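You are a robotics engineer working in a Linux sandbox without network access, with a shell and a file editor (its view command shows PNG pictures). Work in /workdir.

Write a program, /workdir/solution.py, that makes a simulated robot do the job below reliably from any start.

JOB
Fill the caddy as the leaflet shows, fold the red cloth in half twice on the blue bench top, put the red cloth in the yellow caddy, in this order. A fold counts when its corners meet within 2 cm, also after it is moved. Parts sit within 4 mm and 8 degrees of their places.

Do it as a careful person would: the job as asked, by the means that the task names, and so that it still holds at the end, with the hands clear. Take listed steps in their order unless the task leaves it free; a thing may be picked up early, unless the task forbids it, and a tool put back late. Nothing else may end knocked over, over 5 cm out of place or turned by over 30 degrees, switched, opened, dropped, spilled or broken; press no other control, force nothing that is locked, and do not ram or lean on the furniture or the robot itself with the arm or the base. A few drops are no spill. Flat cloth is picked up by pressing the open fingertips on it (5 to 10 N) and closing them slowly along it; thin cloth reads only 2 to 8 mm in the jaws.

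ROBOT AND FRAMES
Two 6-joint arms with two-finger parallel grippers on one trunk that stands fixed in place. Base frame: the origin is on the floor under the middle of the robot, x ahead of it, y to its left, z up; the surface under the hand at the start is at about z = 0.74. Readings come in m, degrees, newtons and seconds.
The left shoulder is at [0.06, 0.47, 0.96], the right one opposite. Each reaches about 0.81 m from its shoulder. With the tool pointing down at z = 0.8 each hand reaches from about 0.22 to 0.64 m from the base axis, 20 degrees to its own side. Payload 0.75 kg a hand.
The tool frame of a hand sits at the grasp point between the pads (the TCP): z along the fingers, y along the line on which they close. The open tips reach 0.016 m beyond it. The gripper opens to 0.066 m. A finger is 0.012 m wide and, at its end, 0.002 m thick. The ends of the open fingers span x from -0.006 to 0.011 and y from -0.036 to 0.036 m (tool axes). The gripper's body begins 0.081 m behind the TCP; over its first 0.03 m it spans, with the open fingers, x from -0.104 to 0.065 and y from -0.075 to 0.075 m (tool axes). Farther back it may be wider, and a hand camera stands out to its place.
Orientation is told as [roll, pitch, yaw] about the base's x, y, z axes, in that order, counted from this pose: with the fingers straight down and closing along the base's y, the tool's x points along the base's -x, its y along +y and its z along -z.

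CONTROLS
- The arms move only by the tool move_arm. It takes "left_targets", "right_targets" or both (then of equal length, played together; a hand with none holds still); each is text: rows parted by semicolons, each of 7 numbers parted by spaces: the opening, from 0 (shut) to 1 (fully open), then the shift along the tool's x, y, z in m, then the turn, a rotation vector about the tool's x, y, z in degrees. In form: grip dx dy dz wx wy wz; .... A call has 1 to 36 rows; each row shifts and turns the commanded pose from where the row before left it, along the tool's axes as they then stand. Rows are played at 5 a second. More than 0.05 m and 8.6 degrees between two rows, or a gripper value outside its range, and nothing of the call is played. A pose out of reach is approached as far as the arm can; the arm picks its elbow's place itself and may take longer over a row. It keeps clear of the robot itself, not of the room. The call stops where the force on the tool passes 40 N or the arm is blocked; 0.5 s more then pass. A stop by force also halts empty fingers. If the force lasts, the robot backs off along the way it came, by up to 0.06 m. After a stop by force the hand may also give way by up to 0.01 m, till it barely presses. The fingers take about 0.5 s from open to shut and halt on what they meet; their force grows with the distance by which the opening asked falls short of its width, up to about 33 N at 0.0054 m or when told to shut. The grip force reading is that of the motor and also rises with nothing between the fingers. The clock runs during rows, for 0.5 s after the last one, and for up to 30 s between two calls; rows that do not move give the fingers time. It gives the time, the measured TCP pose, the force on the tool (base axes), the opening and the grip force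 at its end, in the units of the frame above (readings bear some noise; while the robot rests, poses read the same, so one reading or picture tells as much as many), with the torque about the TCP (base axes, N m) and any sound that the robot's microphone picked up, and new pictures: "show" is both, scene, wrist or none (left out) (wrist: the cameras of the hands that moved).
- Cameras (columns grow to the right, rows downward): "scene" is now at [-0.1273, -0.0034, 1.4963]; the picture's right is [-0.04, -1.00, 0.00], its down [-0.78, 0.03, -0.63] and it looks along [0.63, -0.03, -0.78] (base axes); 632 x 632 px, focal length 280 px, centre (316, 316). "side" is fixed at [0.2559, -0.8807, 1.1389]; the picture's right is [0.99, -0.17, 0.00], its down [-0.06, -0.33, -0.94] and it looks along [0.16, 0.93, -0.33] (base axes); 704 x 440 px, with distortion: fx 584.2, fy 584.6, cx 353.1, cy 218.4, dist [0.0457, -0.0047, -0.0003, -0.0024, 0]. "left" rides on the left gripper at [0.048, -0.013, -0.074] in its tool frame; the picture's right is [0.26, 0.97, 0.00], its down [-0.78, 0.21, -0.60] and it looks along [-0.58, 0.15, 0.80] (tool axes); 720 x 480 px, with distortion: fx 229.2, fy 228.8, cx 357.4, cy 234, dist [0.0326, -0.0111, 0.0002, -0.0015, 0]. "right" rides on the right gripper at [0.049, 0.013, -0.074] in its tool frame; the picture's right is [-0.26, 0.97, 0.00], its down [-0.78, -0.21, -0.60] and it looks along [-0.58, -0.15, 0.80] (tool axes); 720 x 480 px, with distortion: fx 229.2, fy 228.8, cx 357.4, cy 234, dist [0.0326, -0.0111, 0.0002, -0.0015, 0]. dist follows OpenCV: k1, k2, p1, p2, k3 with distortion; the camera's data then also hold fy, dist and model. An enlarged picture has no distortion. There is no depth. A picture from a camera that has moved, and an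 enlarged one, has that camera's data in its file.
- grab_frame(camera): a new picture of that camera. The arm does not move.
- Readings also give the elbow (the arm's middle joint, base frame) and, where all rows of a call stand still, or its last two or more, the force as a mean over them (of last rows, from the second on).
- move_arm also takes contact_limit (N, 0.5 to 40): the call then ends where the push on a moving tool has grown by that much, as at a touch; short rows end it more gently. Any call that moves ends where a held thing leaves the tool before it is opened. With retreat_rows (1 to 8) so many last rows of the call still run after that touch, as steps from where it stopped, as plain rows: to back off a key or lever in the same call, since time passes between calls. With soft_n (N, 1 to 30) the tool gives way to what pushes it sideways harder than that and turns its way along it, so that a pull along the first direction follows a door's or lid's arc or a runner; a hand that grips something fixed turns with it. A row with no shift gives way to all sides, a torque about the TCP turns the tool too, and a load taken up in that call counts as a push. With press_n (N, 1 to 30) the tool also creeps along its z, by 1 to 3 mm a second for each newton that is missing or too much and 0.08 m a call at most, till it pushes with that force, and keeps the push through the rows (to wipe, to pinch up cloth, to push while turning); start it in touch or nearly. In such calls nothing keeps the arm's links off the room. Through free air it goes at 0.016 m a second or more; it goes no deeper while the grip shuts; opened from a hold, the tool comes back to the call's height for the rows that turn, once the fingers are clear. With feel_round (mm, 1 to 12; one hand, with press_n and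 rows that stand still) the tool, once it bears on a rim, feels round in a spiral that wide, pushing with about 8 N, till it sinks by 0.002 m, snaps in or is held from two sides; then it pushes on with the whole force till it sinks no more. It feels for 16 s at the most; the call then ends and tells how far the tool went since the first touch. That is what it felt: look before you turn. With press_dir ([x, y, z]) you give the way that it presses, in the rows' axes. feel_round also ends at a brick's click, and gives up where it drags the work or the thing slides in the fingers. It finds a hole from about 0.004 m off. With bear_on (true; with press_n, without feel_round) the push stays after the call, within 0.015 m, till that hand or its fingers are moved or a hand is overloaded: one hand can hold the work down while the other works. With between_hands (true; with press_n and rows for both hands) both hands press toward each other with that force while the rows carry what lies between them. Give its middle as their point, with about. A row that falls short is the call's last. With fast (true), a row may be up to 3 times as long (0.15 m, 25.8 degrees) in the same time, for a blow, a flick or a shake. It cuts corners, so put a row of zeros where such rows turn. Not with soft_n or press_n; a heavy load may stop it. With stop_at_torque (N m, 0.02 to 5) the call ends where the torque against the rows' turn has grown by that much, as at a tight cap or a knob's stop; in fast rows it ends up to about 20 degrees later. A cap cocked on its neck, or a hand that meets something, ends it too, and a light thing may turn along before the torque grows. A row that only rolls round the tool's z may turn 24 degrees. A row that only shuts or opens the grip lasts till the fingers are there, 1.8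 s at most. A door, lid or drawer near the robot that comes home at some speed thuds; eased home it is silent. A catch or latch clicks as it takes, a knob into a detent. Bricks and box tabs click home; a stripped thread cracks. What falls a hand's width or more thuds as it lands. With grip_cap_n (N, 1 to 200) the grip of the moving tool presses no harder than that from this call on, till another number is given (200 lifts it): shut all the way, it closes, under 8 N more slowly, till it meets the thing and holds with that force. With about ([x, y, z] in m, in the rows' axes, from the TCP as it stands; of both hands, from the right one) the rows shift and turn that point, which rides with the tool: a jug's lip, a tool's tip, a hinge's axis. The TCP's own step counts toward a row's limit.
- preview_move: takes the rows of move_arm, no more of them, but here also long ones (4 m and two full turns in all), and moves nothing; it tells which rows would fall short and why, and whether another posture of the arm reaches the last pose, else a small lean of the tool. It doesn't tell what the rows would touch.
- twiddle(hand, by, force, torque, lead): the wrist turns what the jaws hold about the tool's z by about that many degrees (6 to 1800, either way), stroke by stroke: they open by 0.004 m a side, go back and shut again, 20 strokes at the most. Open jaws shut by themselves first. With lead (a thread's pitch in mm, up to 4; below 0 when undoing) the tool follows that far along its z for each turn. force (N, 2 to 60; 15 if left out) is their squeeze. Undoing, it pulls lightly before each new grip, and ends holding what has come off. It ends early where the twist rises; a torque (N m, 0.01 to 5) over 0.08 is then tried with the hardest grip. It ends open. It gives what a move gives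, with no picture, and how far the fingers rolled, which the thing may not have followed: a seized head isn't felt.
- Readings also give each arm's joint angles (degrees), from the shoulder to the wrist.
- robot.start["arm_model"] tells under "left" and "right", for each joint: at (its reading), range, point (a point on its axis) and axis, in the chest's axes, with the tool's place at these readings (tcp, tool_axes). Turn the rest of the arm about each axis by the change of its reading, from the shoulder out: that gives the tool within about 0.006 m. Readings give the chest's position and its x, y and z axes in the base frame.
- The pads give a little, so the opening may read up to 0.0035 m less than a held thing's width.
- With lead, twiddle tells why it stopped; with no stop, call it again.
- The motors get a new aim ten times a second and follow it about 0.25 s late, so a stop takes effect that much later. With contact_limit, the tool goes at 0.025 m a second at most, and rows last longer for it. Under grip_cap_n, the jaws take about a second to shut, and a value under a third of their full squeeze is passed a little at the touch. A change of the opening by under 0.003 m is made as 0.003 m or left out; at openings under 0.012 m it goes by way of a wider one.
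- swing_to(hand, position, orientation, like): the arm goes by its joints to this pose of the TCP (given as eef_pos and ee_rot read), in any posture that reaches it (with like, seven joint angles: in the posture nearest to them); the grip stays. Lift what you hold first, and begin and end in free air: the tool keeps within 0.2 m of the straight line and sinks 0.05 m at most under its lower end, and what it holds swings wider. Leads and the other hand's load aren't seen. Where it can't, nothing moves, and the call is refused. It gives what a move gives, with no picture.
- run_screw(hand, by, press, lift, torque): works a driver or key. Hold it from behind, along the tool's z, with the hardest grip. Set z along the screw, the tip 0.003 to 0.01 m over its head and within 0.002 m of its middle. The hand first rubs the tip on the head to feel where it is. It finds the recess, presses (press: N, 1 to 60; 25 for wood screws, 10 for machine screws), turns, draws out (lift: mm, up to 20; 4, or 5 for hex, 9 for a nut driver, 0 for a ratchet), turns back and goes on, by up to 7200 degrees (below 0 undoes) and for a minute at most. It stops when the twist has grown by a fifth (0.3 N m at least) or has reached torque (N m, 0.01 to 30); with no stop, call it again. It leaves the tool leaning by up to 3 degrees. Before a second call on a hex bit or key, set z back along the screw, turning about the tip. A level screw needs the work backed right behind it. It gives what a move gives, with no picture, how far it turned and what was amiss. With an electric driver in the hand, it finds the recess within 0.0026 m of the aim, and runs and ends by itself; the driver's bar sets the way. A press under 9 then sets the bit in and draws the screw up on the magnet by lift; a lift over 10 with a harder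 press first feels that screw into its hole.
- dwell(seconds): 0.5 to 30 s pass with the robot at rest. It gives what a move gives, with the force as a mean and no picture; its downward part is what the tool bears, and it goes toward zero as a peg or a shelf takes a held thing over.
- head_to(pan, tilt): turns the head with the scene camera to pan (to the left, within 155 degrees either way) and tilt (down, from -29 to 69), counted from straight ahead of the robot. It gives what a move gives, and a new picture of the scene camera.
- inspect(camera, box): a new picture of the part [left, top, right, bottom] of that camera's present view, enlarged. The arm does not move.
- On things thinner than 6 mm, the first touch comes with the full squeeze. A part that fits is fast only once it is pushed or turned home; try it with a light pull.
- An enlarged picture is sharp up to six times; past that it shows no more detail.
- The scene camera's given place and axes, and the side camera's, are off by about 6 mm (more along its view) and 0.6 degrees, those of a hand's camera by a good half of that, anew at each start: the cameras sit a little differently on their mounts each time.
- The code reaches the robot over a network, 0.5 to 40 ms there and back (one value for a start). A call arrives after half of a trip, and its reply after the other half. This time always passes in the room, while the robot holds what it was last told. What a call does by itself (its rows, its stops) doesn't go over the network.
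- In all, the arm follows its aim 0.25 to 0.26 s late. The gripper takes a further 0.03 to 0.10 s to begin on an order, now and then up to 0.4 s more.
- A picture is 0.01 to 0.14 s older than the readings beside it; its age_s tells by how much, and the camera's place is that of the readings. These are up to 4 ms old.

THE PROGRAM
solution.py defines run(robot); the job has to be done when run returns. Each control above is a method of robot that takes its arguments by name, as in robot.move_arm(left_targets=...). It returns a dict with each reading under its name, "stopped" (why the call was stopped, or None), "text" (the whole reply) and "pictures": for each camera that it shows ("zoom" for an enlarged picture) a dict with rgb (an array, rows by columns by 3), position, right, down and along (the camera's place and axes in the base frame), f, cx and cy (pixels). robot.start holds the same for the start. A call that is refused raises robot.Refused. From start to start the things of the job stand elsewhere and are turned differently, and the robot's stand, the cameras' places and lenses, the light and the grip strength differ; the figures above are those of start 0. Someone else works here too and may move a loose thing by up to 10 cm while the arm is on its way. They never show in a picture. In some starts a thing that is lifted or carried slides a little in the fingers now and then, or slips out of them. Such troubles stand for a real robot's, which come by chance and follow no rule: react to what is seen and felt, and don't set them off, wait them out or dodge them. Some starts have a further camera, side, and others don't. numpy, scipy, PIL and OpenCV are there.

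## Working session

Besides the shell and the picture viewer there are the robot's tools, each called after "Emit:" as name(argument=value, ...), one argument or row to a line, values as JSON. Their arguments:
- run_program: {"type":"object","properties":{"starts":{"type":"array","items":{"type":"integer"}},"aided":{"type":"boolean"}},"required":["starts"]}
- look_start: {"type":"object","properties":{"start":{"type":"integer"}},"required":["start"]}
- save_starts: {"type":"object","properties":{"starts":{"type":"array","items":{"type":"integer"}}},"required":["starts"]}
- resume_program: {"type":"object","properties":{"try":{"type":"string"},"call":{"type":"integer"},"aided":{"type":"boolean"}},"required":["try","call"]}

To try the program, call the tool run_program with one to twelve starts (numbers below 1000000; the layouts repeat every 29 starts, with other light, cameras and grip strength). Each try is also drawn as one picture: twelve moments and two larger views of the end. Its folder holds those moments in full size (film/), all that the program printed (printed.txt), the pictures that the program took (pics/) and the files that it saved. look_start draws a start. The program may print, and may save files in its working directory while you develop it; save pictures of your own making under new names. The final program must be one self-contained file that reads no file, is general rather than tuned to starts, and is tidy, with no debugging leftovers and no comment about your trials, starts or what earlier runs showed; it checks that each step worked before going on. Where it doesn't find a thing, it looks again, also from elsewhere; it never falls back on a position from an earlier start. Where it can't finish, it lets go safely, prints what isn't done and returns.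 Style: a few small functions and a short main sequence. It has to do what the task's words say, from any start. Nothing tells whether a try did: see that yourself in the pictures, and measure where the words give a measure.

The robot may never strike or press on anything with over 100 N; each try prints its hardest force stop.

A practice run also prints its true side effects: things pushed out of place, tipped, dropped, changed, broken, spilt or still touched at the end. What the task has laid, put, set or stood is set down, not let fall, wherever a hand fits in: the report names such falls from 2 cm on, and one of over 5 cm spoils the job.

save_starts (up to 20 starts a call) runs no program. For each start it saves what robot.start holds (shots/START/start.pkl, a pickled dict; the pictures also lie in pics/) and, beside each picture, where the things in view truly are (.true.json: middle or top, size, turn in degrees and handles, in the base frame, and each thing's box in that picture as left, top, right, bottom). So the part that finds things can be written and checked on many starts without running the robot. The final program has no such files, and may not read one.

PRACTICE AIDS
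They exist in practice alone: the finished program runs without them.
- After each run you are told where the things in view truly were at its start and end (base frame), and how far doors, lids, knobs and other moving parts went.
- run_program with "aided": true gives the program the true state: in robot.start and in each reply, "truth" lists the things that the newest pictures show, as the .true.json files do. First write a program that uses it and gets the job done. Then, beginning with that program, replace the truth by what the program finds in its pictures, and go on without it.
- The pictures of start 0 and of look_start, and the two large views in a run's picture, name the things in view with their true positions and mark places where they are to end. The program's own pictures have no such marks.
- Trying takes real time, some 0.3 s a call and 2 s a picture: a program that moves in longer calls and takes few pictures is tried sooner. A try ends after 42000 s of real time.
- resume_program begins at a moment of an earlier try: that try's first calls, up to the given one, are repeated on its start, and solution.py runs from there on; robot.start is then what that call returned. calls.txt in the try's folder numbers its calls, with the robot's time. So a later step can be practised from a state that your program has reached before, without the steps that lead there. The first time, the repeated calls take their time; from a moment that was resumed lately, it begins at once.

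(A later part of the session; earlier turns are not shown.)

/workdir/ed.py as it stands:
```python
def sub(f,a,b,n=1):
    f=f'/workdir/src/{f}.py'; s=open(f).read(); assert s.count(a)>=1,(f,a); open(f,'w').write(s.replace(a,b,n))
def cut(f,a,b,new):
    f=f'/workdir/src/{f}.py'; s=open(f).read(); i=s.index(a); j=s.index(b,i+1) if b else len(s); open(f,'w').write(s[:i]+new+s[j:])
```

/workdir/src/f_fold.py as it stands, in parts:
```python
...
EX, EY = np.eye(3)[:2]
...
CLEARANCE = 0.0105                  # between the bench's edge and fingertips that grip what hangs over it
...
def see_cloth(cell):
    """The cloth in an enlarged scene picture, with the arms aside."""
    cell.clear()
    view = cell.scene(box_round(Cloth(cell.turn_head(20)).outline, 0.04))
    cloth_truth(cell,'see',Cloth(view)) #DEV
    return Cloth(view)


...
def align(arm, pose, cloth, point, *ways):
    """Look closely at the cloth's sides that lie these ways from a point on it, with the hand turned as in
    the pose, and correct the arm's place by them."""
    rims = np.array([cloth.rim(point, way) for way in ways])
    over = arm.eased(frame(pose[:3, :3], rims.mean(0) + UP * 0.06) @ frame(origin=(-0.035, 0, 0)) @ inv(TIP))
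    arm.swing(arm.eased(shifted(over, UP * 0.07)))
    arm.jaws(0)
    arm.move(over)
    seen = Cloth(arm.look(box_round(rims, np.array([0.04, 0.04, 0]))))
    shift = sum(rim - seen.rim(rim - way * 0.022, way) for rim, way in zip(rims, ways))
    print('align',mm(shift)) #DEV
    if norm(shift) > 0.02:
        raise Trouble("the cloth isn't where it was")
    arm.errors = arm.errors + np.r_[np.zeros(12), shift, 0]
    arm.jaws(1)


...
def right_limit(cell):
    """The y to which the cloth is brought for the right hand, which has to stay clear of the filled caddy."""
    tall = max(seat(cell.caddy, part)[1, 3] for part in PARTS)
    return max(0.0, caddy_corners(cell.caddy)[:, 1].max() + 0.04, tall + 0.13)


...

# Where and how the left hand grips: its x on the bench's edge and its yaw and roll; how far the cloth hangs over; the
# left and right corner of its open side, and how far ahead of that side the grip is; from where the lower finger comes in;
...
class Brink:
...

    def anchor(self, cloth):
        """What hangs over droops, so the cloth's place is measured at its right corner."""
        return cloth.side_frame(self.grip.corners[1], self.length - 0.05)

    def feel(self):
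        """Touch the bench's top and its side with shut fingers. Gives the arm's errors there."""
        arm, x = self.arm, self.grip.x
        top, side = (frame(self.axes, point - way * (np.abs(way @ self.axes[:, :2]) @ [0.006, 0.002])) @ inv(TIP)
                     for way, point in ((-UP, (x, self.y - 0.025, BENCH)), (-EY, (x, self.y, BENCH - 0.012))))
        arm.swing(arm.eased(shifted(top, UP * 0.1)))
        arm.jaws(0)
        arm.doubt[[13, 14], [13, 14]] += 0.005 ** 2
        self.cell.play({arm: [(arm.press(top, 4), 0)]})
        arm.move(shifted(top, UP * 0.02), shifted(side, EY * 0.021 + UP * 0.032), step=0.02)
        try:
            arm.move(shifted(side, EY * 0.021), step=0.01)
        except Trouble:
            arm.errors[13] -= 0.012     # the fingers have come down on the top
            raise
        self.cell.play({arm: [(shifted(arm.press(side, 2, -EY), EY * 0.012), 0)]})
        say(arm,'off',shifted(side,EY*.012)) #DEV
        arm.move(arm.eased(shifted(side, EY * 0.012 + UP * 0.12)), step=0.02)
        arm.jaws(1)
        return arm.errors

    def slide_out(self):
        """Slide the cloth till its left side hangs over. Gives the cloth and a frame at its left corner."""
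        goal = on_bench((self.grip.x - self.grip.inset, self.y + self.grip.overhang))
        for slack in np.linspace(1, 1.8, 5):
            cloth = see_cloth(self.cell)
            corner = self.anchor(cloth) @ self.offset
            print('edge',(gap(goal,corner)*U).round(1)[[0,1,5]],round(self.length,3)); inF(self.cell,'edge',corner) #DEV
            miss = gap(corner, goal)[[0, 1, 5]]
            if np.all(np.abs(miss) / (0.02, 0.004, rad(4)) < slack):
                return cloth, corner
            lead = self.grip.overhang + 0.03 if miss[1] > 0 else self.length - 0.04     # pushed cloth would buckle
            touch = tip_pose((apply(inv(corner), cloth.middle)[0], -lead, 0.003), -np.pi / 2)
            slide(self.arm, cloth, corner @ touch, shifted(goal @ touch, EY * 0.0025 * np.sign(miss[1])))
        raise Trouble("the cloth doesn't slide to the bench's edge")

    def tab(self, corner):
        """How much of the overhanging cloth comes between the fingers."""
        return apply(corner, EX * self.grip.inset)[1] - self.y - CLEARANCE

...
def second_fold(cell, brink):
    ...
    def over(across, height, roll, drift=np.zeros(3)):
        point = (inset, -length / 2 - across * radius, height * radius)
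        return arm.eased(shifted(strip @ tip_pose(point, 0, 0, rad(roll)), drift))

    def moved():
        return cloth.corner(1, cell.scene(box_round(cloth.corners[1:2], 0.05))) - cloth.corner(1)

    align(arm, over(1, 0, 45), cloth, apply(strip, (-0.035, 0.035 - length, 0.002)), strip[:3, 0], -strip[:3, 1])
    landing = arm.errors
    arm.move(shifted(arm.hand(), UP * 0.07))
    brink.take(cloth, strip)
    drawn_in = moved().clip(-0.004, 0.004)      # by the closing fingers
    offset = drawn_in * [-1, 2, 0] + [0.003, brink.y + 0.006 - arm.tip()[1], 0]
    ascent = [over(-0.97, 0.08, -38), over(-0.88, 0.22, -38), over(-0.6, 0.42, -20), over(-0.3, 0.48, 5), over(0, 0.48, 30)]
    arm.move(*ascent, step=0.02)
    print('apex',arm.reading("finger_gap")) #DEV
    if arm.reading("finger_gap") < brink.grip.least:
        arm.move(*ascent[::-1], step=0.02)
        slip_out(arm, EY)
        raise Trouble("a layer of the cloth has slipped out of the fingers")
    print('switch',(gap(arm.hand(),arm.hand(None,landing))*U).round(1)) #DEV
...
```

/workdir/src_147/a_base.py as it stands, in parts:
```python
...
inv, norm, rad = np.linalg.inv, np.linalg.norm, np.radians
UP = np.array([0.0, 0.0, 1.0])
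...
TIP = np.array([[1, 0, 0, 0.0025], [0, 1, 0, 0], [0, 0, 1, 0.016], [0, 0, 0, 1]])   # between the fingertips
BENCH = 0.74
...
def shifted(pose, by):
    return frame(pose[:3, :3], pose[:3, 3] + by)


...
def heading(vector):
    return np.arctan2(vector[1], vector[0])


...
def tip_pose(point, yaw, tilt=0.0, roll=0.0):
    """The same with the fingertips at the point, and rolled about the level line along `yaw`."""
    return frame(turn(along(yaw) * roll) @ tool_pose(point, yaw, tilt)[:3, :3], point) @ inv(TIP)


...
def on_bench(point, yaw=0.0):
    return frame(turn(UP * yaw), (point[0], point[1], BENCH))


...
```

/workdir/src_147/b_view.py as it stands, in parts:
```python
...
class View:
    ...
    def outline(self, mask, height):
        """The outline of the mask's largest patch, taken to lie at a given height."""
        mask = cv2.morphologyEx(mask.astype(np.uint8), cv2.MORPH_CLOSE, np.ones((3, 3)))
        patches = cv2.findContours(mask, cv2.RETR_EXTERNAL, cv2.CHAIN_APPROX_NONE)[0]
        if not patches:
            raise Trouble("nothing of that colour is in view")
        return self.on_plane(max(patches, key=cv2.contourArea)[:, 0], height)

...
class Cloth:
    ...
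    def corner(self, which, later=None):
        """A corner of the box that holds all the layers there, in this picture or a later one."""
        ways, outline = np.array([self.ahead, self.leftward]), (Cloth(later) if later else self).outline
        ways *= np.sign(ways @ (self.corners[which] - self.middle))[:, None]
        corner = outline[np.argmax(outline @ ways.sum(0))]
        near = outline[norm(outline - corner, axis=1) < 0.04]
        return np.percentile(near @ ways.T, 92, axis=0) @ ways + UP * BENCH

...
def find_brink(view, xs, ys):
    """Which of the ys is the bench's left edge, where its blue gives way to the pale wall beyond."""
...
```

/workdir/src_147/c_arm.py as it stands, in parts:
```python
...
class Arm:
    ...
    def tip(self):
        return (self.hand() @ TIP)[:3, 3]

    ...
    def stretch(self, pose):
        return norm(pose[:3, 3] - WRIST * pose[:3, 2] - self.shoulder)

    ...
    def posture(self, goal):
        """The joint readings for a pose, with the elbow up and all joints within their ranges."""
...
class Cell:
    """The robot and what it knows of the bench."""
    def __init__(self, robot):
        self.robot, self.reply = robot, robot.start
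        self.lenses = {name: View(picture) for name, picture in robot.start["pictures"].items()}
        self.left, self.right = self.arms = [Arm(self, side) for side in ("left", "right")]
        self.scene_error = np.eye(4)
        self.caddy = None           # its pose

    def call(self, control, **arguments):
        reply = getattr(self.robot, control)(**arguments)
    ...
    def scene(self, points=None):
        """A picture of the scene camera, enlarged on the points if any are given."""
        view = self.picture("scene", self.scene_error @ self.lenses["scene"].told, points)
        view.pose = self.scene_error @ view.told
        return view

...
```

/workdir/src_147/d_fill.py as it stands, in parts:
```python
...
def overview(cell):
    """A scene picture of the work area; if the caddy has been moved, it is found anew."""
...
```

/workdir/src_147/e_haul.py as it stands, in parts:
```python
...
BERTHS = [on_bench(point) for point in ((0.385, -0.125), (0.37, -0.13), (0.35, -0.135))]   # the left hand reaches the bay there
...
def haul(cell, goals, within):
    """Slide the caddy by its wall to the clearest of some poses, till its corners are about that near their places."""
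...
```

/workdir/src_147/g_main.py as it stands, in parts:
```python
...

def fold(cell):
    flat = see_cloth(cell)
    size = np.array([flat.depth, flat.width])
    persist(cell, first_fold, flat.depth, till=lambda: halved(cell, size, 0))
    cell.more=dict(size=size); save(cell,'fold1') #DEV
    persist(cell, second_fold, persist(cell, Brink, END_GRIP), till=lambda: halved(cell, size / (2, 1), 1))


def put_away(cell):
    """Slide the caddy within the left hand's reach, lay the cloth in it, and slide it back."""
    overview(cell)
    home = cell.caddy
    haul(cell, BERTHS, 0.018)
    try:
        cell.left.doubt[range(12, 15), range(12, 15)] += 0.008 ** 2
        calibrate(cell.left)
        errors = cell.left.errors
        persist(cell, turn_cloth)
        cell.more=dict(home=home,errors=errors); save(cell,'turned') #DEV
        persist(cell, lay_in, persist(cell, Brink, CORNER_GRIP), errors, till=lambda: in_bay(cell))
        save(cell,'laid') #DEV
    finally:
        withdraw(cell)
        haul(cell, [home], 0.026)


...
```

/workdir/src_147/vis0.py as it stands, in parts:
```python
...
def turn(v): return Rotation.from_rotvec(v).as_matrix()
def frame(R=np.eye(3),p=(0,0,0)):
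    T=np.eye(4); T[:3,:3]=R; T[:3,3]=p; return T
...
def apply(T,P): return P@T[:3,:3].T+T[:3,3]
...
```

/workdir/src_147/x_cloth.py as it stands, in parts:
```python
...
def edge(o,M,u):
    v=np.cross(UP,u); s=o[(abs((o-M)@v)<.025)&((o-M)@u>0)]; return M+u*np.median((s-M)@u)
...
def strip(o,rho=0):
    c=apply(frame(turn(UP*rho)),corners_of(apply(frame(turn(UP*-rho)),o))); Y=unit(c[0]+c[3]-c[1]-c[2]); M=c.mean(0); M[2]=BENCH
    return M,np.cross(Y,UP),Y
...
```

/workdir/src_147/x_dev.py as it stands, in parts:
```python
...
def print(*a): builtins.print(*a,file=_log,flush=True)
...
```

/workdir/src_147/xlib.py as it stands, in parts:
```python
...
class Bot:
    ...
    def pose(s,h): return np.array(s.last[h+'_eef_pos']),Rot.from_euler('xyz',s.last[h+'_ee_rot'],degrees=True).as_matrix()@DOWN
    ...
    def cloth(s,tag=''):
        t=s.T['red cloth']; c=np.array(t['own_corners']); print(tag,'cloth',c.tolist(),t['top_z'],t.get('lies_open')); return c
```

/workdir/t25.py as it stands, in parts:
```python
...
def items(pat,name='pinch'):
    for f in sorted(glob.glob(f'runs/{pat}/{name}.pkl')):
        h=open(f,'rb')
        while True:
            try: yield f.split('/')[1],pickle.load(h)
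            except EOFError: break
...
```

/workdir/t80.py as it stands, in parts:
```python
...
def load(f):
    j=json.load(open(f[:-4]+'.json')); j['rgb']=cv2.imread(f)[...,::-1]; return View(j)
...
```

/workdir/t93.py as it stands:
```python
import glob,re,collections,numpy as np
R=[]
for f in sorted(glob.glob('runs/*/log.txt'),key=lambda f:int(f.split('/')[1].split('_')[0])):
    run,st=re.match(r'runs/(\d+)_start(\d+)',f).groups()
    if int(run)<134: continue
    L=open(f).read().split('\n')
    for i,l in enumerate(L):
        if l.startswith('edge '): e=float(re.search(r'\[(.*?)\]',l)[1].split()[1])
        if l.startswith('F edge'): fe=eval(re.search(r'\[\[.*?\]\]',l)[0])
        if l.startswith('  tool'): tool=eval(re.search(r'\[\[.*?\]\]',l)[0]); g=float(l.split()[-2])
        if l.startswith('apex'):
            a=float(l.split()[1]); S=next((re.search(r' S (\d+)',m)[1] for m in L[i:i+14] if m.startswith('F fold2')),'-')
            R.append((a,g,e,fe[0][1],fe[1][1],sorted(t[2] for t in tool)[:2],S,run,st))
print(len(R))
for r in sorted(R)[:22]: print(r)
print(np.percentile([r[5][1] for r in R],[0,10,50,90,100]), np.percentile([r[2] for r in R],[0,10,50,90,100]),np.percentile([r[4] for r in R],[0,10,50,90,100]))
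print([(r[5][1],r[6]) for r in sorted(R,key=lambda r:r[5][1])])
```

```bash
cd /workdir && cat src/e_haul.py; python3 - <<'EOF'
import json,glob
for k in range(29):
    f=glob.glob(f'shots/{k}/pics/*scene.true.json')
    if not f: continue
    T=json.load(open(f[0]))
    T=T if isinstance(T,list) else T.get('things',T)
    o={}
    for t in T:
        n=t['name']
        if 'bench' in n or 'caddy' in n or 'cloth' in n or 'leaflet' in n or 'stand' in n: o[n.split()[-1][:5]]=[round(v,2) for v in (t.get('middle') or t.get('top'))[:2]]+([t.get('size')] if k==4 else [])
    if k in(4,8,13,0,26,17,18): print(k,o)
EOF
```

```text
# ---------------------------------------------------------------- sliding the caddy

BERTHS = [on_bench(point) for point in ((0.385, -0.125), (0.37, -0.13), (0.35, -0.135))]   # the left hand reaches the bay there
PIVOT = frame(origin=(0.06, 0, 0))  # the filled caddy turns most readily about this point
WALL_GRIPS = np.array([             # in the caddy's frame; none leans over the parts
    tip_pose((x, y, 0.013 + 0.008 * np.sin(tilt)), yaw, tilt)
    for xs, ys, yaws, tilts in [([-0.128], (-0.08, 0, 0.06), (90, -90), (0, 15, 30)),
                                ((-0.085, -0.04), (-0.122, 0.122), [0], (0, 15, 30)),
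                                ([-0.04], (-0.122, 0.122), [180], [0]), ([-0.08], (-0.122, 0.122), [180], (0, 15))]
    for x, y, yaw, tilt in itertools.product(xs, ys, rad(yaws), rad(tilts))])


def find_clutter(cell):
    """Points of the bench that something other than the filled caddy covers."""
    view = overview(cell)
    covered = np.float32(colours(view) != "bench")
    own = [caddy_corners(cell.caddy, 0.008), *(corners_round(part, seat(cell.caddy, part), 0.005) for part in PARTS)]
    for points in own:
        view.blank(covered, points)
    points = np.array(list(itertools.product(np.arange(0.18, 0.76, 0.01), np.arange(-0.8, 0.3, 0.01), [BENCH])))
    return points[sample(cv2.blur(covered, (5, 5)), view.pixel(points)[None])[0] > 0.6]


def swept(route, clutter):
    """How many points of the clutter the caddy meets in these poses."""
    return (np.abs(apply_each(inv(route), clutter[None])[0, ..., :2]) < 0.145).all(-1).any(0).sum()


def routes(start, goal):
    """Ways for the caddy, as poses a short step apart: its pivot goes by a third place, and it turns on the way."""
    (first, last), yaw = ((pose @ PIVOT)[:2, 3] for pose in (start, goal)), heading(start[:, 0])
    spin = heading((inv(start) @ goal)[:, 0])
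    places = [first, last, *itertools.product((0.42, 0.46, 0.5), (min(first[1], last[1]) - 0.04, (first[1] + last[1]) / 2))]
    spins = [spin] if abs(spin) < rad(140) else [spin, spin - 2 * np.pi * np.sign(spin)]
    for spin, via, share in itertools.product(spins, places, (0, 0.5, 1)):
        stops, steps = np.array([[*first, yaw], [*via, yaw + spin * share], [*last, yaw + spin]]), []
        for a, b in itertools.pairwise(stops):
            steps += list(np.linspace(a, b, int(np.ceil(norm((b - a) / [0.02, 0.02, rad(7)]))), endpoint=False))
        yield np.array([on_bench(step, step[2]) @ inv(PIVOT) for step in steps + [stops[-1]]])


def grip_costs(arm, route):
    """For each step of a route and each wall grip: how hard it wrings the fingers; inf where the arm can't follow."""
    hands = route[:, None] @ WALL_GRIPS
    points, wrists = hands[..., :3, 3], hands[..., :3, 3] - WRIST * hands[..., :3, 2]
    stretch, outward = norm(wrists - arm.shoulder, axis=-1), unit((wrists - arm.shoulder)[..., :2])
    lean, spin = ((hands[..., :2, 2] * outward).sum(-1), np.cross(hands[..., :3, 1], UP)[..., :2])
    fine = ((0.22 + 0.5 * lean < stretch) & (stretch < 0.575) & ((spin * outward).sum(-1) > np.cos(rad(150)))
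            & (np.minimum(points, (points + wrists) / 2)[..., 0] > 0.29))
    weights = apply_each(route, np.array([[[0.04, 0, 0]]]))[0, :, 0]
    shifts, turns = np.diff(weights, axis=0), np.diff(np.unwrap([heading(pose[:, 0]) for pose in route]))
    lengths = np.hypot(norm(shifts, axis=1), 0.1 * turns)[:, None]
    torques = 0.1 ** 2 * turns[:, None] + np.cross(weights[1:, None] - points[1:], shifts[:, None])[..., 2]
    return np.where(fine[1:] & fine[:-1], lengths * (1 + np.abs(lean[1:]) + (torques / lengths / 0.08) ** 4), np.inf)


def plan_haul(arm, route, clutter):
    """The cost of a route with its best grips, the first of these, and the part of the route that it serves."""
    totals, lasts = np.zeros(len(WALL_GRIPS)), np.zeros(len(WALL_GRIPS), int)
    for costs in grip_costs(arm, route)[::-1]:
        change = totals > totals.min() + 0.5
        totals, lasts = costs + np.where(change, totals.min() + 0.5, totals), np.where(change, 1, lasts + 1)
    return totals.min() + 0.05 * swept(route, clutter), WALL_GRIPS[totals.argmin()], route[:lasts[totals.argmin()] + 1]


def haul(cell, goals, within):
    """Slide the caddy by its wall to the clearest of some poses, till its corners are about that near their places."""
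    arm, clutter = cell.right, find_clutter(cell)
    goal = min(goals, key=lambda goal: swept(goal[None], clutter))
    print('goal',goal[:2,3],[swept(g[None],clutter) for g in goals]) #DEV
    for slack in np.linspace(0, 0.014, 8):
        if norm(gap(cell.caddy, goal) * np.repeat([1, 0.11], 3)) < within + slack:
            return
        cost, grip, route = min((plan_haul(arm, route, clutter) for route in routes(cell.caddy, goal)), key=lambda plan: plan[0])
        print('haul',round(cost,2),len(route),grip[:3,3],np.degrees([heading(grip[:,1])-np.pi/2,np.arccos(-grip[2,2])]).round(),route[-1][:2,3],round(np.degrees(heading(route[-1][:,0])))) #DEV
        if cost == np.inf:
            break
        try:
            slide_by_wall(arm, route @ grip)
        except Trouble as trouble:
            print(f"{trouble}; trying again")
        arm.jaws(0.2, 0.3)
        arm.move(arm.raised(arm.hand(), 0.04), arm.raised(arm.hand(), 0.15), step=0.02)
        survey(cell)
        caddy_truth(cell,route[-1]) #DEV
    raise Trouble("the caddy doesn't slide to its place")


def slide_by_wall(arm, hands):
    """Pinch the caddy's wall with the first of these poses and go slowly through the others, bearing some weight.
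    The caddy lags in its turn, which wrings the fingers apart; the hand makes up for that at the end."""
    arm.swing(arm.raised(hands[0], 0.16))
    arm.jaws(0.3)
    arm.doubt[[12, 13], [12, 13]] += 0.003 ** 2
    arm.sight(fit_caddy, 40, 0.025)
    arm.move(arm.raised(hands[0], 0.04))
    arm.settle(arm.raised(hands[0], 0.025), 0.003)
    arm.move(hands[0], step=0.008)
    arm.jaws(0.22, 0.16, 0.1, 0, 0, grip_cap_n=200)
    say(arm,'wall',hands[0]) #DEV
    wall = arm.reading("finger_gap")
    if not 0.002 < wall < 0.009:
        raise Trouble("the fingers missed the caddy's wall")
    arm.move(*(shifted(blend(a, b, share), UP * 0.004) for a, b in itertools.pairwise(hands) for share in (1 / 3, 2 / 3, 1)))
    say(arm,'hauled',hands[-1]) #DEV
    lag = np.sign(gap(arm.hand(), hands[-1])[5]) * min((arm.reading("finger_gap") - wall) / 0.014, rad(15))
    if abs(lag) > rad(3):
        arm.move(*(arm.eased(leaned(shifted(hands[-1], UP * 0.004), UP * lag * share)) for share in np.linspace(0.2, 1, 5)))
        say(arm,f'led {np.degrees(lag):.0f}',hands[-1]) #DEV

Traceback (most recent call last):
  File "<stdin>", line 10, in <module>
TypeError: 'NoneType' object is not subscriptable
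```

View /workdir/shots/4/pics/000_scene.png

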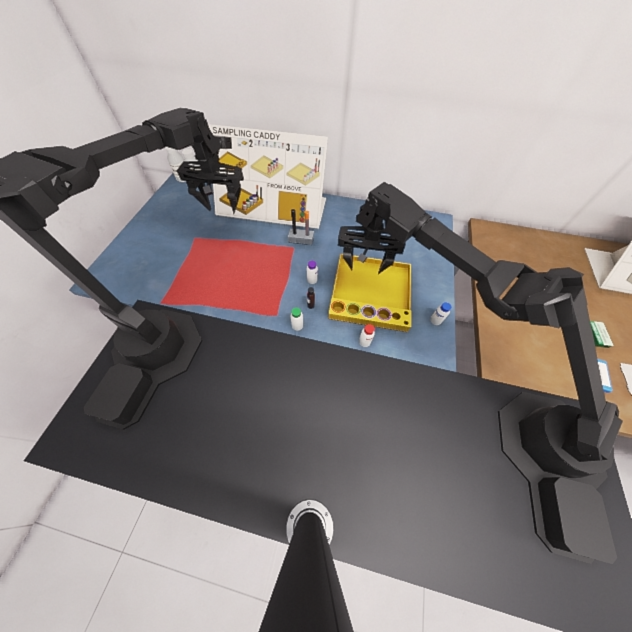

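```bash
cd /workdir && cat >> t93.py <<'EOF'
print([(r[2],int(r[0]*1e4),r[6]) for r in sorted(R,key=lambda r:r[2])])
EOF
python3 t93.py | tail -1; python3 - <<'EOF'
import json,glob
T=json.load(open(glob.glob('shots/4/pics/*scene.true.json')[0]))
T=T if isinstance(T,list) else T.get('things',T)
for t in T:
    if not 'bottle' in t['name']: print({k:v for k,v in t.items() if k!='box'})
EOF
grep -h "^brink" runs/1[345]*/log.txt | awk '{printf "%.2f\n",$2}' | sort | uniq -c; cat src/x_dev.py src/x_resume.py src/m4.py mk.sh
```

```text
[(-5.2, 20, '14'), (-4.8, 23, '13'), (-4.3, 23, '13'), (-4.1, 23, '14'), (-4.1, 23, '13'), (-4.1, 26, '40'), (-3.9, 23, '15'), (-3.8, 23, '12'), (-3.8, 18, '126'), (-3.4, 22, '13'), (-3.4, 20, '21'), (-3.4, 25, '13'), (-3.2, 26, '14'), (-3.2, 25, '16'), (-3.0, 23, '14'), (-2.8, 23, '22'), (-2.6, 22, '14'), (-2.5, 23, '13'), (-2.3, 23, '15'), (-2.3, 22, '16'), (-2.2, 23, '12'), (-1.8, 22, '13'), (-1.8, 23, '12'), (-1.7, 23, '13'), (-1.7, 23, '14'), (-1.7, 23, '11'), (-1.5, 23, '12'), (-1.3, 23, '18'), (-1.1, 22, '15'), (-0.9, 23, '15'), (-0.8, 23, '14'), (-0.6, 23, '12'), (-0.6, 23, '11'), (-0.4, 23, '11'), (-0.4, 23, '17'), (-0.3, 23, '14'), (-0.2, 23, '16'), (-0.1, 25, '10'), (0.5, 23, '13'), (0.5, 23, '11'), (0.6, 25, '16'), (0.7, 23, '11'), (0.8, 23, '13'), (0.8, 23, '13'), (0.9, 23, '12'), (0.9, 25, '14'), (1.0, 23, '15'), (1.1, 23, '15'), (1.5, 26, '16'), (1.7, 22, '11'), (2.0, 22, '11'), (2.3, 23, '11'), (2.4, 25, '11'), (3.1, 25, '17'), (3.5, 23, '12')]
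{'name': 'thermometer case', 'centre': [0.622, 0.222, 0.807], 'size': [0.016, 0.016, 0.125], 'yaw': -84.0, 'tilt': 0, 'foot_top_z': [0.745, 0.87]}
{'name': 'black labelling marker', 'centre': [0.617, 0.27, 0.807], 'size': [0.016, 0.016, 0.125], 'yaw': -84.0, 'tilt': 0, 'foot_top_z': [0.745, 0.87]}
{'name': 'red cloth', 'centre': [0.404, 0.432, 0.741], 'corners': [[0.573, 0.26, 0.741], [0.523, 0.638, 0.741], [0.226, 0.61, 0.741], [0.275, 0.23, 0.742]], 'top_z': 0.743, 'own_corners': [[0.226, 0.61, 0.741], [0.275, 0.23, 0.742], [0.573, 0.26, 0.741], [0.523, 0.638, 0.741]], 'lies_open': 1.0}
{'name': 'blue bench top', 'top': [0.56, 0.305, 0.74], 'size': [1.23, 0.7], 'yaw': -90.0}
{'name': 'yellow caddy', 'top': [0.468, -0.044, 0.745], 'size': [0.196, 0.24], 'yaw': -177.0}
{'name': 'yellow caddy', 'centre': [0.44, -0.045, 0.757], 'size': [0.26, 0.248, 0.034], 'yaw': -177.0, 'tilt': 0, 'foot_top_z': [0.74, 0.774]}
{'name': 'pen stand', 'centre': [0.62, 0.246, 0.755], 'size': [0.09, 0.044, 0.03], 'yaw': -84.0, 'tilt': 0, 'foot_top_z': [0.74, 0.77]}
{'name': 'leaflet', 'centre': [0.776, 0.413, 0.873], 'size': [0.42, 0.193, 0.265], 'yaw': -86.0, 'tilt': 0, 'foot_top_z': [0.74, 1.005]}
      4 0.52
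      4 0.53
      6 0.54
      2 0.57
      6 0.58
      2 0.59
      2 0.61
      8 0.62
     15 0.63
     13 0.64
      4 0.65
      2 0.67
      4 0.71
     15 0.72
     43 0.73
      8 0.74
      2 0.75
      4 0.77
      8 0.78
      4 0.79
import pickle
np.set_printoptions(precision=3,suppress=True,linewidth=170)
TRUTH={}
import builtins
_log=open('log.txt','w')
def print(*a): builtins.print(*a,file=_log,flush=True)
_call=Cell.call
def _note(r):
    for t in r.get('truth') or []: TRUTH[t['name']+('T' if 'top' in t else '')]=t
def _spy(self,control,**a):
    r=_call(self,control,**a); _note(r)
    if r.get('stopped'): print('STOP',r['time_s'],r['stopped'][:90],[(r[s+'_eef_pos'],r[s+'_force']) for s in ('left','right') if s+' hand' in r['stopped']])
    extra=[l for l in r['text'].split('\n') if not l.startswith(('left_','right_','time_s','chest','head pan','truth','left joints','right joints','stopped','stops so')) and l.strip()]
    if extra and control in ('move_arm','swing_to'): print('TEXT',r.get('time_s'),' | '.join(extra)[:260])
    return r
Cell.call=_spy
U=np.repeat([1e3,57.3],3)
LAYS=np.array([[0.455, -0.2, 0.384, 0.258], [0.51, -0.227, 0.398, 0.266], [0.509, -0.284, 0.399, 0.239], [0.534, -0.249, 0.385, 0.236], [0.44, -0.045, 0.404, 0.432], [0.511, -0.257, 0.401, 0.272], [0.56, -0.494, 0.455, 0.02], [0.455, -0.35, 0.384, 0.06], [0.557, -0.21, 0.459, 0.298], [0.496, -0.358, 0.41, 0.104], [0.455, -0.2, 0.41, 0.204], [0.471, -0.299, 0.384, 0.208], [0.474, -0.45, 0.415, 0.072], [0.505, -0.15, 0.447, 0.284], [0.455, -0.3, 0.387, 0.146], [0.487, -0.394, 0.405, 0.165], [0.507, -0.344, 0.383, 0.118], [0.455, -0.2, 0.415, 0.232], [0.51, -0.259, 0.407, 0.264], [0.481, -0.324, 0.418, 0.088], [0.539, -0.256, 0.397, 0.171], [0.447, -0.406, 0.377, 0.079], [0.526, -0.317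, 0.388, 0.114], [0.48, -0.354, 0.385, 0.134], [0.483, -0.216, 0.386, 0.219], [0.455, -0.2, 0.403, 0.221], [0.473, -0.22, 0.414, 0.266], [0.488, -0.237, 0.413, 0.227], [0.565, -0.34, 0.419, 0.154]])
def layout():
    return int(np.argmin(norm(LAYS-[*TRUTH['yellow caddy']['centre'][:2],*TRUTH['red cloth']['centre'][:2]],axis=1)))
def say(arm,tag='',goal=None):
    H=arm.hand()
    print(tag,arm.side[0],'t',arm.cell.reply['time_s'],H[:3,3],'' if goal is None else (gap(goal,H)*U).round(1),'F',arm.reading('force'),'gap',arm.reading('finger_gap'),arm.reading('gripper_force'))
def to_scene(cell):
    t=TRUTH['yellow caddy']; return cell.caddy@inv(frame(turn(UP*rad(t['yaw'])),(*t['centre'][:2],BENCH)))
def cloth_old(cell,tag='',pic=True):
    if not hasattr(cell,'cbox'):
        m=np.array(TRUTH['red cloth']['centre']); cell.cbox=m+np.array([[-.2,.25,0],[.2,-.25,0],[.2,.25,.12],[-.2,-.25,0]])
    if pic: cell.scene(cell.cbox)
    t=TRUTH['red cloth']; c=apply(cell.G,t['own_corners'])
    print(tag,'cloth',(c-[0,0,.74]).__mul__(1000).round().astype(int).tolist(),t['top_z'],t.get('lies_open')); return c

def guarded(f):
    def run(robot):
        try: f(robot)
        except Exception:
            import traceback; print(traceback.format_exc()[-700:])
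    return run
N={'purple':'purple capped bottle','blue':'blue capped bottle','green':'green capped bottle','red':'red capped bottle','spirit':'small spirit bottle','thermometer':'thermometer case','marker':'black labelling marker'}
D=[]
def keep(tag,v,arm,part,**more):
    D.append(dict(tag=tag,k=part.name,rgb=cv2.imencode('.png',v.rgb.astype(np.uint8))[1],pose=v.pose,focal=v.focal,centre=v.centre,dist=v.dist,hand=arm.hand(),truth=dict(TRUTH.get(N[part.name],{})),caddy=arm.cell.caddy,**more))
    pickle.dump(D[-1],open('d.pkl','ab'))
def err(cell,part,pose):
    t=TRUTH.get(N[part.name])
    if not t: return ''
    return ((apply(pose,UP*part.height/2)-apply(cell.G,t['centre']))*1e3).round(1),round((np.degrees(heading(pose[:,0])-heading(cell.G[:,0]))-t['yaw']+90+180)%360-180),t['tilt']
def again(robot):
    """pop the next queued experiment and rebuild the cell of its try"""
    import os,types
    jobs=eval(open('/workdir/queue.txt').read())
    here=np.array(robot.start['left_joint angles']); t=robot.start['time_s']
    for i,(name,kw) in enumerate(jobs):
        if not any(abs(float(l.split()[1])-t)<.11 and 'swing_to' in l for l in open(f'/workdir/runs/{name}/calls.txt') if l[0].isdigit()): continue
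        try: os.close(os.open(f'/workdir/q/{i}',os.O_CREAT|os.O_EXCL)); break
        except FileExistsError: pass
    print('JOB',i,name,kw)
    s=pickle.load(open(f"/workdir/runs/{kw.pop('state',name)}/{kw.pop('file','state')}.pkl","rb"))
    first=s.get('start') or pickle.load(open(f"/workdir/shots/{name.split('start')[1]}/start.pkl",'rb'))
    cell=Cell(types.SimpleNamespace(start=first)); cell.robot,cell.reply,cell.first,cell.more=robot,robot.start,first,s.get('more',{}); _note(first)
    cell.caddy,cell.G,cell.scene_error=s['caddy'],s['G'],s['se']
    for a,e in zip(cell.arms,s['errors']): a.errors,a.doubt,a.aim,a.leaning=e; a.grip=.45
    cell.lenses['scene']=View(cell.call('head_to',pan=s.get('pan',0),tilt=50)['pictures']['scene'])
    return cell,kw
_run=run
def run(robot):
    if robot.start['time_s']<1: return _run(robot)
    cell,kw=again(robot)
    for a in cell.arms: a.grip=1
    V.update(kw.get('V',{}))
    try: exec(kw['do'])
    except Exception:
        import traceback; print(traceback.format_exc()[-600:])
@guarded
def run(robot):
    global unpinch
    cell,k=begin(robot); real=unpinch
    if k in (14,15,16,22,23): V['poff']=dict(left=.017)
    if k in (12,): V['poff']=dict(left=-.016)
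    def unpinch(c): V['poff']={}; real(c)
    flat=see_cloth(cell); first_fold(cell,flat.depth); see_cloth(cell)
#!/bin/bash
cd /workdir; cat src/a_base.py src/b_view.py src/b_item.py src/c_arm.py $(for f in "$@"; do echo src/$f.py; done) > solution.py; python3 -m py_compile solution.py; date
```

```bash
cd /workdir && rm -rf src_150 && cp -r src src_150 && cat src/x_dev2.py && cat > e.py <<'EOF'
from ed import *
F='f_fold'
sub(F,"frame(pose[:3, :3], rims.mean(0) + UP * 0.06) @ frame(origin=(-0.035, 0, 0)) @ inv(TIP)","frame(pose[:3, :3], rims.mean(0)) @ frame(origin=(-0.035, *0.06 * pose[2, 1:3])) @ inv(TIP)")
cut(F,"# Where and how the left hand grips","    def anchor(",'''# Where and how the left hand grips: its x on the bench's edge; how far the cloth is turned there; the hand's yaw, tilt and
# roll on the cloth; how far that hangs over; the left and right corner of its open side, and how far ahead of that side the
# grip is; from where the lower finger comes in; the least thickness of all the layers. Each has a form for a far edge.
EdgeGrip = collections.namedtuple("EdgeGrip", "x skew yaw tilt roll overhang corners inset outward least")
END_GRIP = EdgeGrip(0.39, 0, 0, 0, rad(-38), 0.0365, (3, 2), -0.06, (0, 0.035, 0), 0.0019)
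CORNER_GRIP = EdgeGrip(0.375, 0, rad(45), 0, rad(-57), 0.038, (0, 1), 0.028, (-0.052, 0.019, 0), 0.003)
FAR_GRIPS = {END_GRIP: END_GRIP._replace(x=0.35, skew=rad(22), tilt=rad(27), inset=-0.04),
             CORNER_GRIP: CORNER_GRIP._replace(tilt=rad(20))}


class Brink:
    """The bench's left edge, over which the folded cloth is slid so that a finger gets under it."""

    def __init__(self, cell, grip):
        """Find the edge; measure the cloth while it lies flat; feel for the edge with the hand turned as it will grip."""
        self.cell, self.arm, cloth = cell, cell.left, see_cloth(cell)
        xs, start = np.arange(grip.x - 0.06, grip.x + 0.1, 0.004), cloth.outline[:, 1].max()
        ys = find_brink(cell.scene(), xs, np.arange(start - 0.06, 1.1, 0.001)) + np.arange(-0.03, 0.03, 0.001)
        self.y = find_brink(cell.scene([(xs[0], ys[0], BENCH), (xs[-1], ys[-1], BENCH)]), xs, ys)
        print('brink',round(self.y,4)) #DEV
        self.grip = grip = FAR_GRIPS[grip] if self.y > 0.82 else grip
        self.axes = tip_pose(np.zeros(3), grip.yaw, grip.tilt, grip.roll)[:3, :3]
        left, right = map(cloth.corner, grip.corners)
        self.length = norm(left - right)
        self.offset = inv(self.anchor(cloth)) @ on_bench(left, heading(left - right) - np.pi / 2)
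        self.errors = self.feel()

''')
sub(F,'''        arm, x = self.arm, self.grip.x
        top, side = (frame(self.axes, point - way * (np.abs(way @ self.axes[:, :2]) @ [0.006, 0.002])) @ inv(TIP)''','''        arm, x, axes = self.arm, self.grip.x, turn(UP * self.grip.skew) @ self.axes
        top, side = (frame(axes, point - way * (np.abs(way @ axes[:, :2]) @ [0.006, 0.002])) @ inv(TIP)''')
sub(F,"goal = on_bench((self.grip.x - self.grip.inset, self.y + self.grip.overhang))","goal = on_bench((self.grip.x, self.y + self.grip.overhang), self.grip.skew) @ frame(origin=-EX * self.grip.inset)")
sub(F,"return apply(corner, EX * self.grip.inset)[1] - self.y - CLEARANCE","return (apply(corner, EX * self.grip.inset)[1] - self.y - CLEARANCE) / corner[1, 1]")
sub(F,"strip @ tip_pose(point, 0, 0, rad(roll))","strip @ tip_pose(point, 0, brink.grip.tilt, rad(roll))")
sub(F,'''    drawn_in = moved().clip(-0.004, 0.004)      # by the closing fingers
    offset = drawn_in * [-1, 2, 0] + [0.003, brink.y + 0.006 - arm.tip()[1], 0]''','''    drawn_in = np.clip(moved() @ strip[:3, :3], -0.004, 0.004)      # by the closing fingers
    offset = strip[:3, :3] @ (drawn_in * [-1, 2, 0] + [0.003, brink.y + 0.006 - arm.tip()[1], 0])''')
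G='g_main'
cut(G,"def fold(cell):","    flat = see_cloth",'''def make_room(cell):
    """Slide the caddy to the right where it would keep the right hand from the cloth."""
    overview(cell)
    cell.home = cell.caddy
    if right_limit(cell) > 0.08:
        haul(cell, [shifted(cell.home, EY * (limit - right_limit(cell))) for limit in (0.02, 0.04, 0.06, 0.07, 0.08)], 0.018)


def fold(cell):
    make_room(cell)
''')
sub(G,'''    overview(cell)
    home = cell.caddy
    haul(cell, BERTHS''','''    haul(cell, BERTHS''')
sub(G,"dict(home=home,errors=errors)","dict(home=cell.home,errors=errors)")
sub(G,"haul(cell, [home], 0.026)","haul(cell, [cell.home], 0.026)")
sub(G,"cell.more=dict(size=size)","cell.more=dict(size=size,home=cell.home)")
sub('c_arm',"        self.caddy = None           # its pose\n","        self.caddy = None           # its pose\n        self.home = None            # its pose before it is slid about\n")
EOF
python3 e.py; cat t50.py
```

```text
V=dict(off=.0035,tilt=6,most=41,skip=0,tab=.024,gx=.06,hz=.003,hn=4,ex=.008,ey=.002)
def own(cell): return apply(cell.G, TRUTH['red cloth']['own_corners'])
def spread(c): return int(round(1e3*max(norm(a-b) for a in c for b in c)))
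def mm(x): return (np.array(x)*1e3).round().astype(int).tolist()
def cloth_truth(cell,tag,seen=None,pic=False,F=None):
    if not TRUTH: return
    if pic:
        m=apply(cell.G,TRUTH['red cloth']['centre']); t=cell.left.tip(); m=(m+t)/2 if t[2]<1.06 else m; m[2]=.8; cell.scene(m+np.array([[-.15,.25,-.06],[.15,-.25,0],[.15,.2,.14],[-.15,-.25,-.06]]))
    c=own(cell); t=TRUTH['red cloth']
    print('C',tag,cell.reply['time_s'],mm(c[0]-[0,0,BENCH]),'rel',mm(c[1:]-c[0]),'S',spread(c),'pairs',spread(c[[0,3]]),spread(c[[1,2]]),t['top_z'],t['lies_open'],
      '' if F is None else ('inF',mm(apply(inv(F),c)[:,:2].mean(0)),mm(apply(inv(F),apply(cell.G,t['corners']))[:,:2])))
    if seen is not None: print('  seen',mm((seen.corners-apply(cell.G,t['corners'])[[np.argmin(norm(apply(cell.G,t['corners'])-k,axis=1)) for k in seen.corners]])[:,:2]),'box-own',mm((seen.corner(0)-c[0])[:2]),mm((seen.corner(1)-c[1])[:2]),'size',mm([seen.depth,seen.width]),round(np.degrees(heading(seen.ahead))))
def intool(arm):
    if TRUTH: print('  tool',mm(apply(inv(arm.hand()@TIP),own(arm.cell))),arm.reading('finger_gap'),arm.reading('gripper_force'))
def caddy_truth(cell,pose):
    if not TRUTH: return
    t=TRUTH['yellow caddyT']; T=cell.G@frame(turn(UP*rad(t['yaw'])),(*t['top'][:2],BENCH))@frame(origin=(.028,0,0))
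    print('caddy',T[:2,3],t['yaw'],'off plan',(gap(pose,T)*U).round()[[0,1,5]],'seen',(gap(T,cell.caddy)*U).round()[[0,1,5]],[np.r_[e[0],e[2]].round().astype(int).tolist() for p in PARTS for e in [err(cell,p,seat(T,p))] if e])
def begin(robot,arms=(0,1)):
    cell=Cell(robot); _note(robot.start); k=layout(); survey(cell); cell.G=to_scene(cell)
    for i in arms: calibrate(cell.arms[i]); cell.arms[i].park()
    return cell,k
def save(cell,name='state'):
    if not TRUTH: return
    cell.clear(); cell.left.swing(tool_pose((0.27,0.62,1.085),rad(35))); print('SAVE',name,cell.reply['time_s']); pickle.dump(dict(start=getattr(cell,'first',cell.robot.start),more=getattr(cell,'more',{}),errors=[(a.errors,a.doubt,a.aim,a.leaning) for a in cell.arms],caddy=cell.caddy,G=cell.G,se=cell.scene_error,pan=round(cell.reply['head pan, tilt'][0]/10)*10),open(name+'.pkl','wb'))
def start_no(robot):
    import glob
    for f in glob.glob('/workdir/shots/*/start.pkl'):
        s=pickle.load(open(f,'rb'))
        if s['left_joint angles']==robot.start['left_joint angles'] and np.allclose(s['pictures']['scene']['position'],robot.start['pictures']['scene']['position'],atol=1e-5): return int(f.split('/')[-2])
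    return -1
def inF(cell,tag,F,pic=False):
    if not TRUTH: return
    if pic: cell.scene(apply(F,[[-.18,.03,0],[.05,-.42,0],[.05,.03,.2],[-.18,-.42,0]]))
    c=apply(inv(F),own(cell)); print('F',tag,mm(c[[0,3,1,2]]),'d',mm((c[[0,3]].mean(0)-c[[1,2]].mean(0))[:2]),'S',spread(c),cell.left.reading('finger_gap'))
def ab(cell,poses):
    if not TRUTH: return
    cell.view=cell.scene(box_round(cell.cloth.outline,.04)); c=own(cell); out=[]
    for arm,n,f in ((cell.left,0,3),(cell.right,1,2)):
        u=unit(c[f]-c[n]); t=arm.tip(); out.append(np.array([(t-c[n])@u,(c[f]-t)@u]))
    return np.array(out)
def pack(v): return dict(rgb=cv2.imencode('.png',v.rgb.astype(np.uint8))[1],pose=v.pose,focal=v.focal,centre=v.centre,dist=v.dist)
def pinch_note(cell,poses,A):
    if not TRUTH: return
    C=ab(cell,poses)
    print('Q',*[f"| t{np.degrees(np.arccos(-poses[a][2,2])):.0f} {mm(A[i,0]-A[i,1])} {mm(A[i]-C[i])} ={mm(C[i,0]-C[i,1])} g{a.reading('finger_gap')*1e4:.0f}" for i,a in enumerate(poses)])
    pickle.dump(dict(before=pack(cell.cloth.view),after=pack(cell.view),tips=[a.tip() for a in poses],own=own(cell),A=A,C=C,gaps=[a.reading('finger_gap') for a in poses]),open('pinch.pkl','ab'))
def lnote(cell,tag):
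    if not TRUTH: return
    cell.scene([[.28,-.03,.74],[.6,-.03,.74],[.55,.25,.92],[.28,.25,.74]]); c=own(cell); l,r=cell.left.tip(),cell.right.tip()
    print('L',tag,'left',mm(c[0]-l),mm(c[3]-l),'right',mm(c[1]-r),mm(c[2]-r),'pairs',spread(c[[0,3]]),spread(c[[1,2]]),'bend',[round(float(a.bend(a.hand())),2) for a in cell.arms])
def land_note(cell,poses):
    c=cell.cloth
    print('land',[(round(float((a.tip()-(p@TIP)[:3,3])@c.ahead*1e3),1),round(float((a.tip()-(p@TIP)[:3,3])@c.leftward*1e3),1),round(float(np.degrees(gap(p,a.hand())[3:]@c.leftward)),1)) for a,p in poses.items()])
    if V.get('cross'):
        for a,k in ((cell.right,[0,3]),(cell.left,[1,2])): a.look(box_round(c.corners[k],np.array([.015,0,.01])))
import sys,pickle,types
src=''.join(open(f'/workdir/src/{n}.py').read() for n in 'a_base b_view b_item c_arm d_fill e_haul f_fold'.split())
exec(src)
np.set_printoptions(precision=3,suppress=True,linewidth=170)
def unpack(d):
    v=View.__new__(View); v.rgb=cv2.imdecode(d['rgb'],1).astype(np.float32); v.pose=v.told=d['pose']; v.focal=d['focal']; v.centre=d['centre']; v.dist=d['dist']; return v
def loads(f):
    f=open(f,'rb')
    while True:
        try: yield pickle.load(f)
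        except EOFError: return
if __name__=='__main__':
  for s in sys.argv[1:]:
    for d in loads(f'runs/{s}/pinch.pkl'):
        c=Cloth(unpack(d['before'])); print(s,c.corners[:,:2].tolist())
        for near,far,side in ((0,3,1),(1,2,-1)):
            outward,farward=c.leftward*side,unit(c.corners[far]-c.corners[near])
            p=c.corners[[near,far]].mean(0)-outward*.036
            print(side,(c.rim(p,farward)-p)@farward,(c.rim(p,-farward)-p)@farward)
        cv2.imwrite('v/a.png',c.view.rgb[...,::-1])
```

```bash
cd /workdir && cat > t94.py <<'EOF'
from t50 import *
cell=Cell(types.SimpleNamespace(start=pickle.load(open('shots/4/start.pkl','rb')))); arm=cell.left
print(np.degrees(arm.limits).round().tolist())
def show(n,p):
    try: a=np.degrees(arm.posture(p)).round()
    except Trouble as t: a=str(t)[:40]
    print(' ',n,(p@TIP)[:3,3],round(arm.stretch(p),3),a)
for y,g in ((.78,END_GRIP),(.925,FAR_GRIPS[END_GRIP]),(.78,CORNER_GRIP),(.925,FAR_GRIPS[CORNER_GRIP])):
    print(y)
    corner=on_bench((g.x,y+g.overhang),g.skew)@frame(origin=-EX*g.inset); axes=tip_pose(np.zeros(3),g.yaw,g.tilt,g.roll)[:3,:3]
    shut=corner@frame(axes,(g.inset,-.027,0))@inv(TIP); out=corner[:3,:3]@g.outward
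    def opened(back,height,opening): return shifted(shut,out*back+UP*height+EY*.0045+shut[:3,1]*np.sign(shut[2,1])*opening/2)
    under=.015-.066*abs(shut[2,1])
    show('side',shifted(shut,EY*.016-UP*.012));show('out',opened(1,under,.066));show('under',opened(0,under,.066));show('shut',shut)
    if g.inset<0:
        for a,h,r in ((-.88,.22,-38),(-.3,.48,5),(0,.48,30),(.55,.38,45),(1,.09,45)): show(a,corner@tip_pose((g.inset,-.197-a*.17,h*.17),0,g.tilt,rad(r)))
EOF
python3 t94.py
```

```text
[[-175.0, 175.0], [-104.0, 70.0], [2.0, 178.0], [-175.0, 175.0], [-105.0, 126.0], [-175.0, 175.0]]
0.78
  side [0.39  0.805 0.728] 0.578 the left arm has no posture for [0.39 0.
  out [0.39  0.803 0.735] 0.575 the left arm has no posture for [0.39 0.
  under [0.39  0.768 0.735] 0.547 [-52.  59.  62.  22.  90. -59.]
  shut [0.39  0.789 0.74 ] 0.564 [-54.  63.  54.  21.  95. -58.]
  -0.88 [0.39  0.769 0.777] 0.545 [-52.  55.  63.  22.  94. -57.]
  -0.3 [0.39  0.67  0.822] 0.387 [-29.  18. 112.  -6.  48. -25.]
  0 [0.39  0.619 0.822] 0.339 [ -7.  15. 123. -43.  46.  25.]
  0.55 [0.39  0.526 0.805] 0.346 [ 16.  25. 122. -51.  61.  53.]
  1 [0.39  0.45  0.755] 0.379 [ 28.  36. 114. -45.  63.  60.]
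0.925
  side [0.36  0.952 0.728] 0.587 the left arm has no posture for [0.35 0.
  out [0.357 0.949 0.735] 0.582 the left arm has no posture for [0.35 0.
  under [0.37  0.917 0.735] 0.555 [-71.  63.  58.  47.  75. -59.]
  shut [0.36  0.936 0.74 ] 0.57 the left arm has no posture for [0.35 0.
  -0.88 [0.368 0.918 0.777] 0.551 [-72.  58.  60.  46.  77. -57.]
  -0.3 [0.405 0.826 0.822] 0.405 [-49.  24. 107.  20.  24. -45.]
  0 [0.424 0.779 0.822] 0.362 [-30.  22. 118. -73.  23.  49.]
  0.55 [0.459 0.692 0.805] 0.367 [ -9.  30. 117. -82.  46.  69.]
  1 [0.487 0.621 0.755] 0.396 [  2.  40. 110. -77.  51.  75.]
0.78
  side [0.375 0.807 0.728] 0.516 [-68.  60.  74.  51.  81. -49.]
  out [0.336 0.802 0.727] 0.499 [-72.  58.  80.  49.  81. -53.]
  under [0.388 0.783 0.727] 0.5 [-66.  58.  80.  53.  78. -50.]
  shut [0.375 0.791 0.74 ] 0.499 [-67.  57.  80.  52.  80. -50.]
0.925
  side [0.375 0.952 0.728] 0.583 the left arm has no posture for [0.36 0.
  out [0.336 0.947 0.727] 0.57 the left arm has no posture for [0.32 0.
  under [0.388 0.928 0.727] 0.564 the left arm has no posture for [0.38 0.
  shut [0.375 0.936 0.74 ] 0.566 the left arm has no posture for [0.36 0.
```

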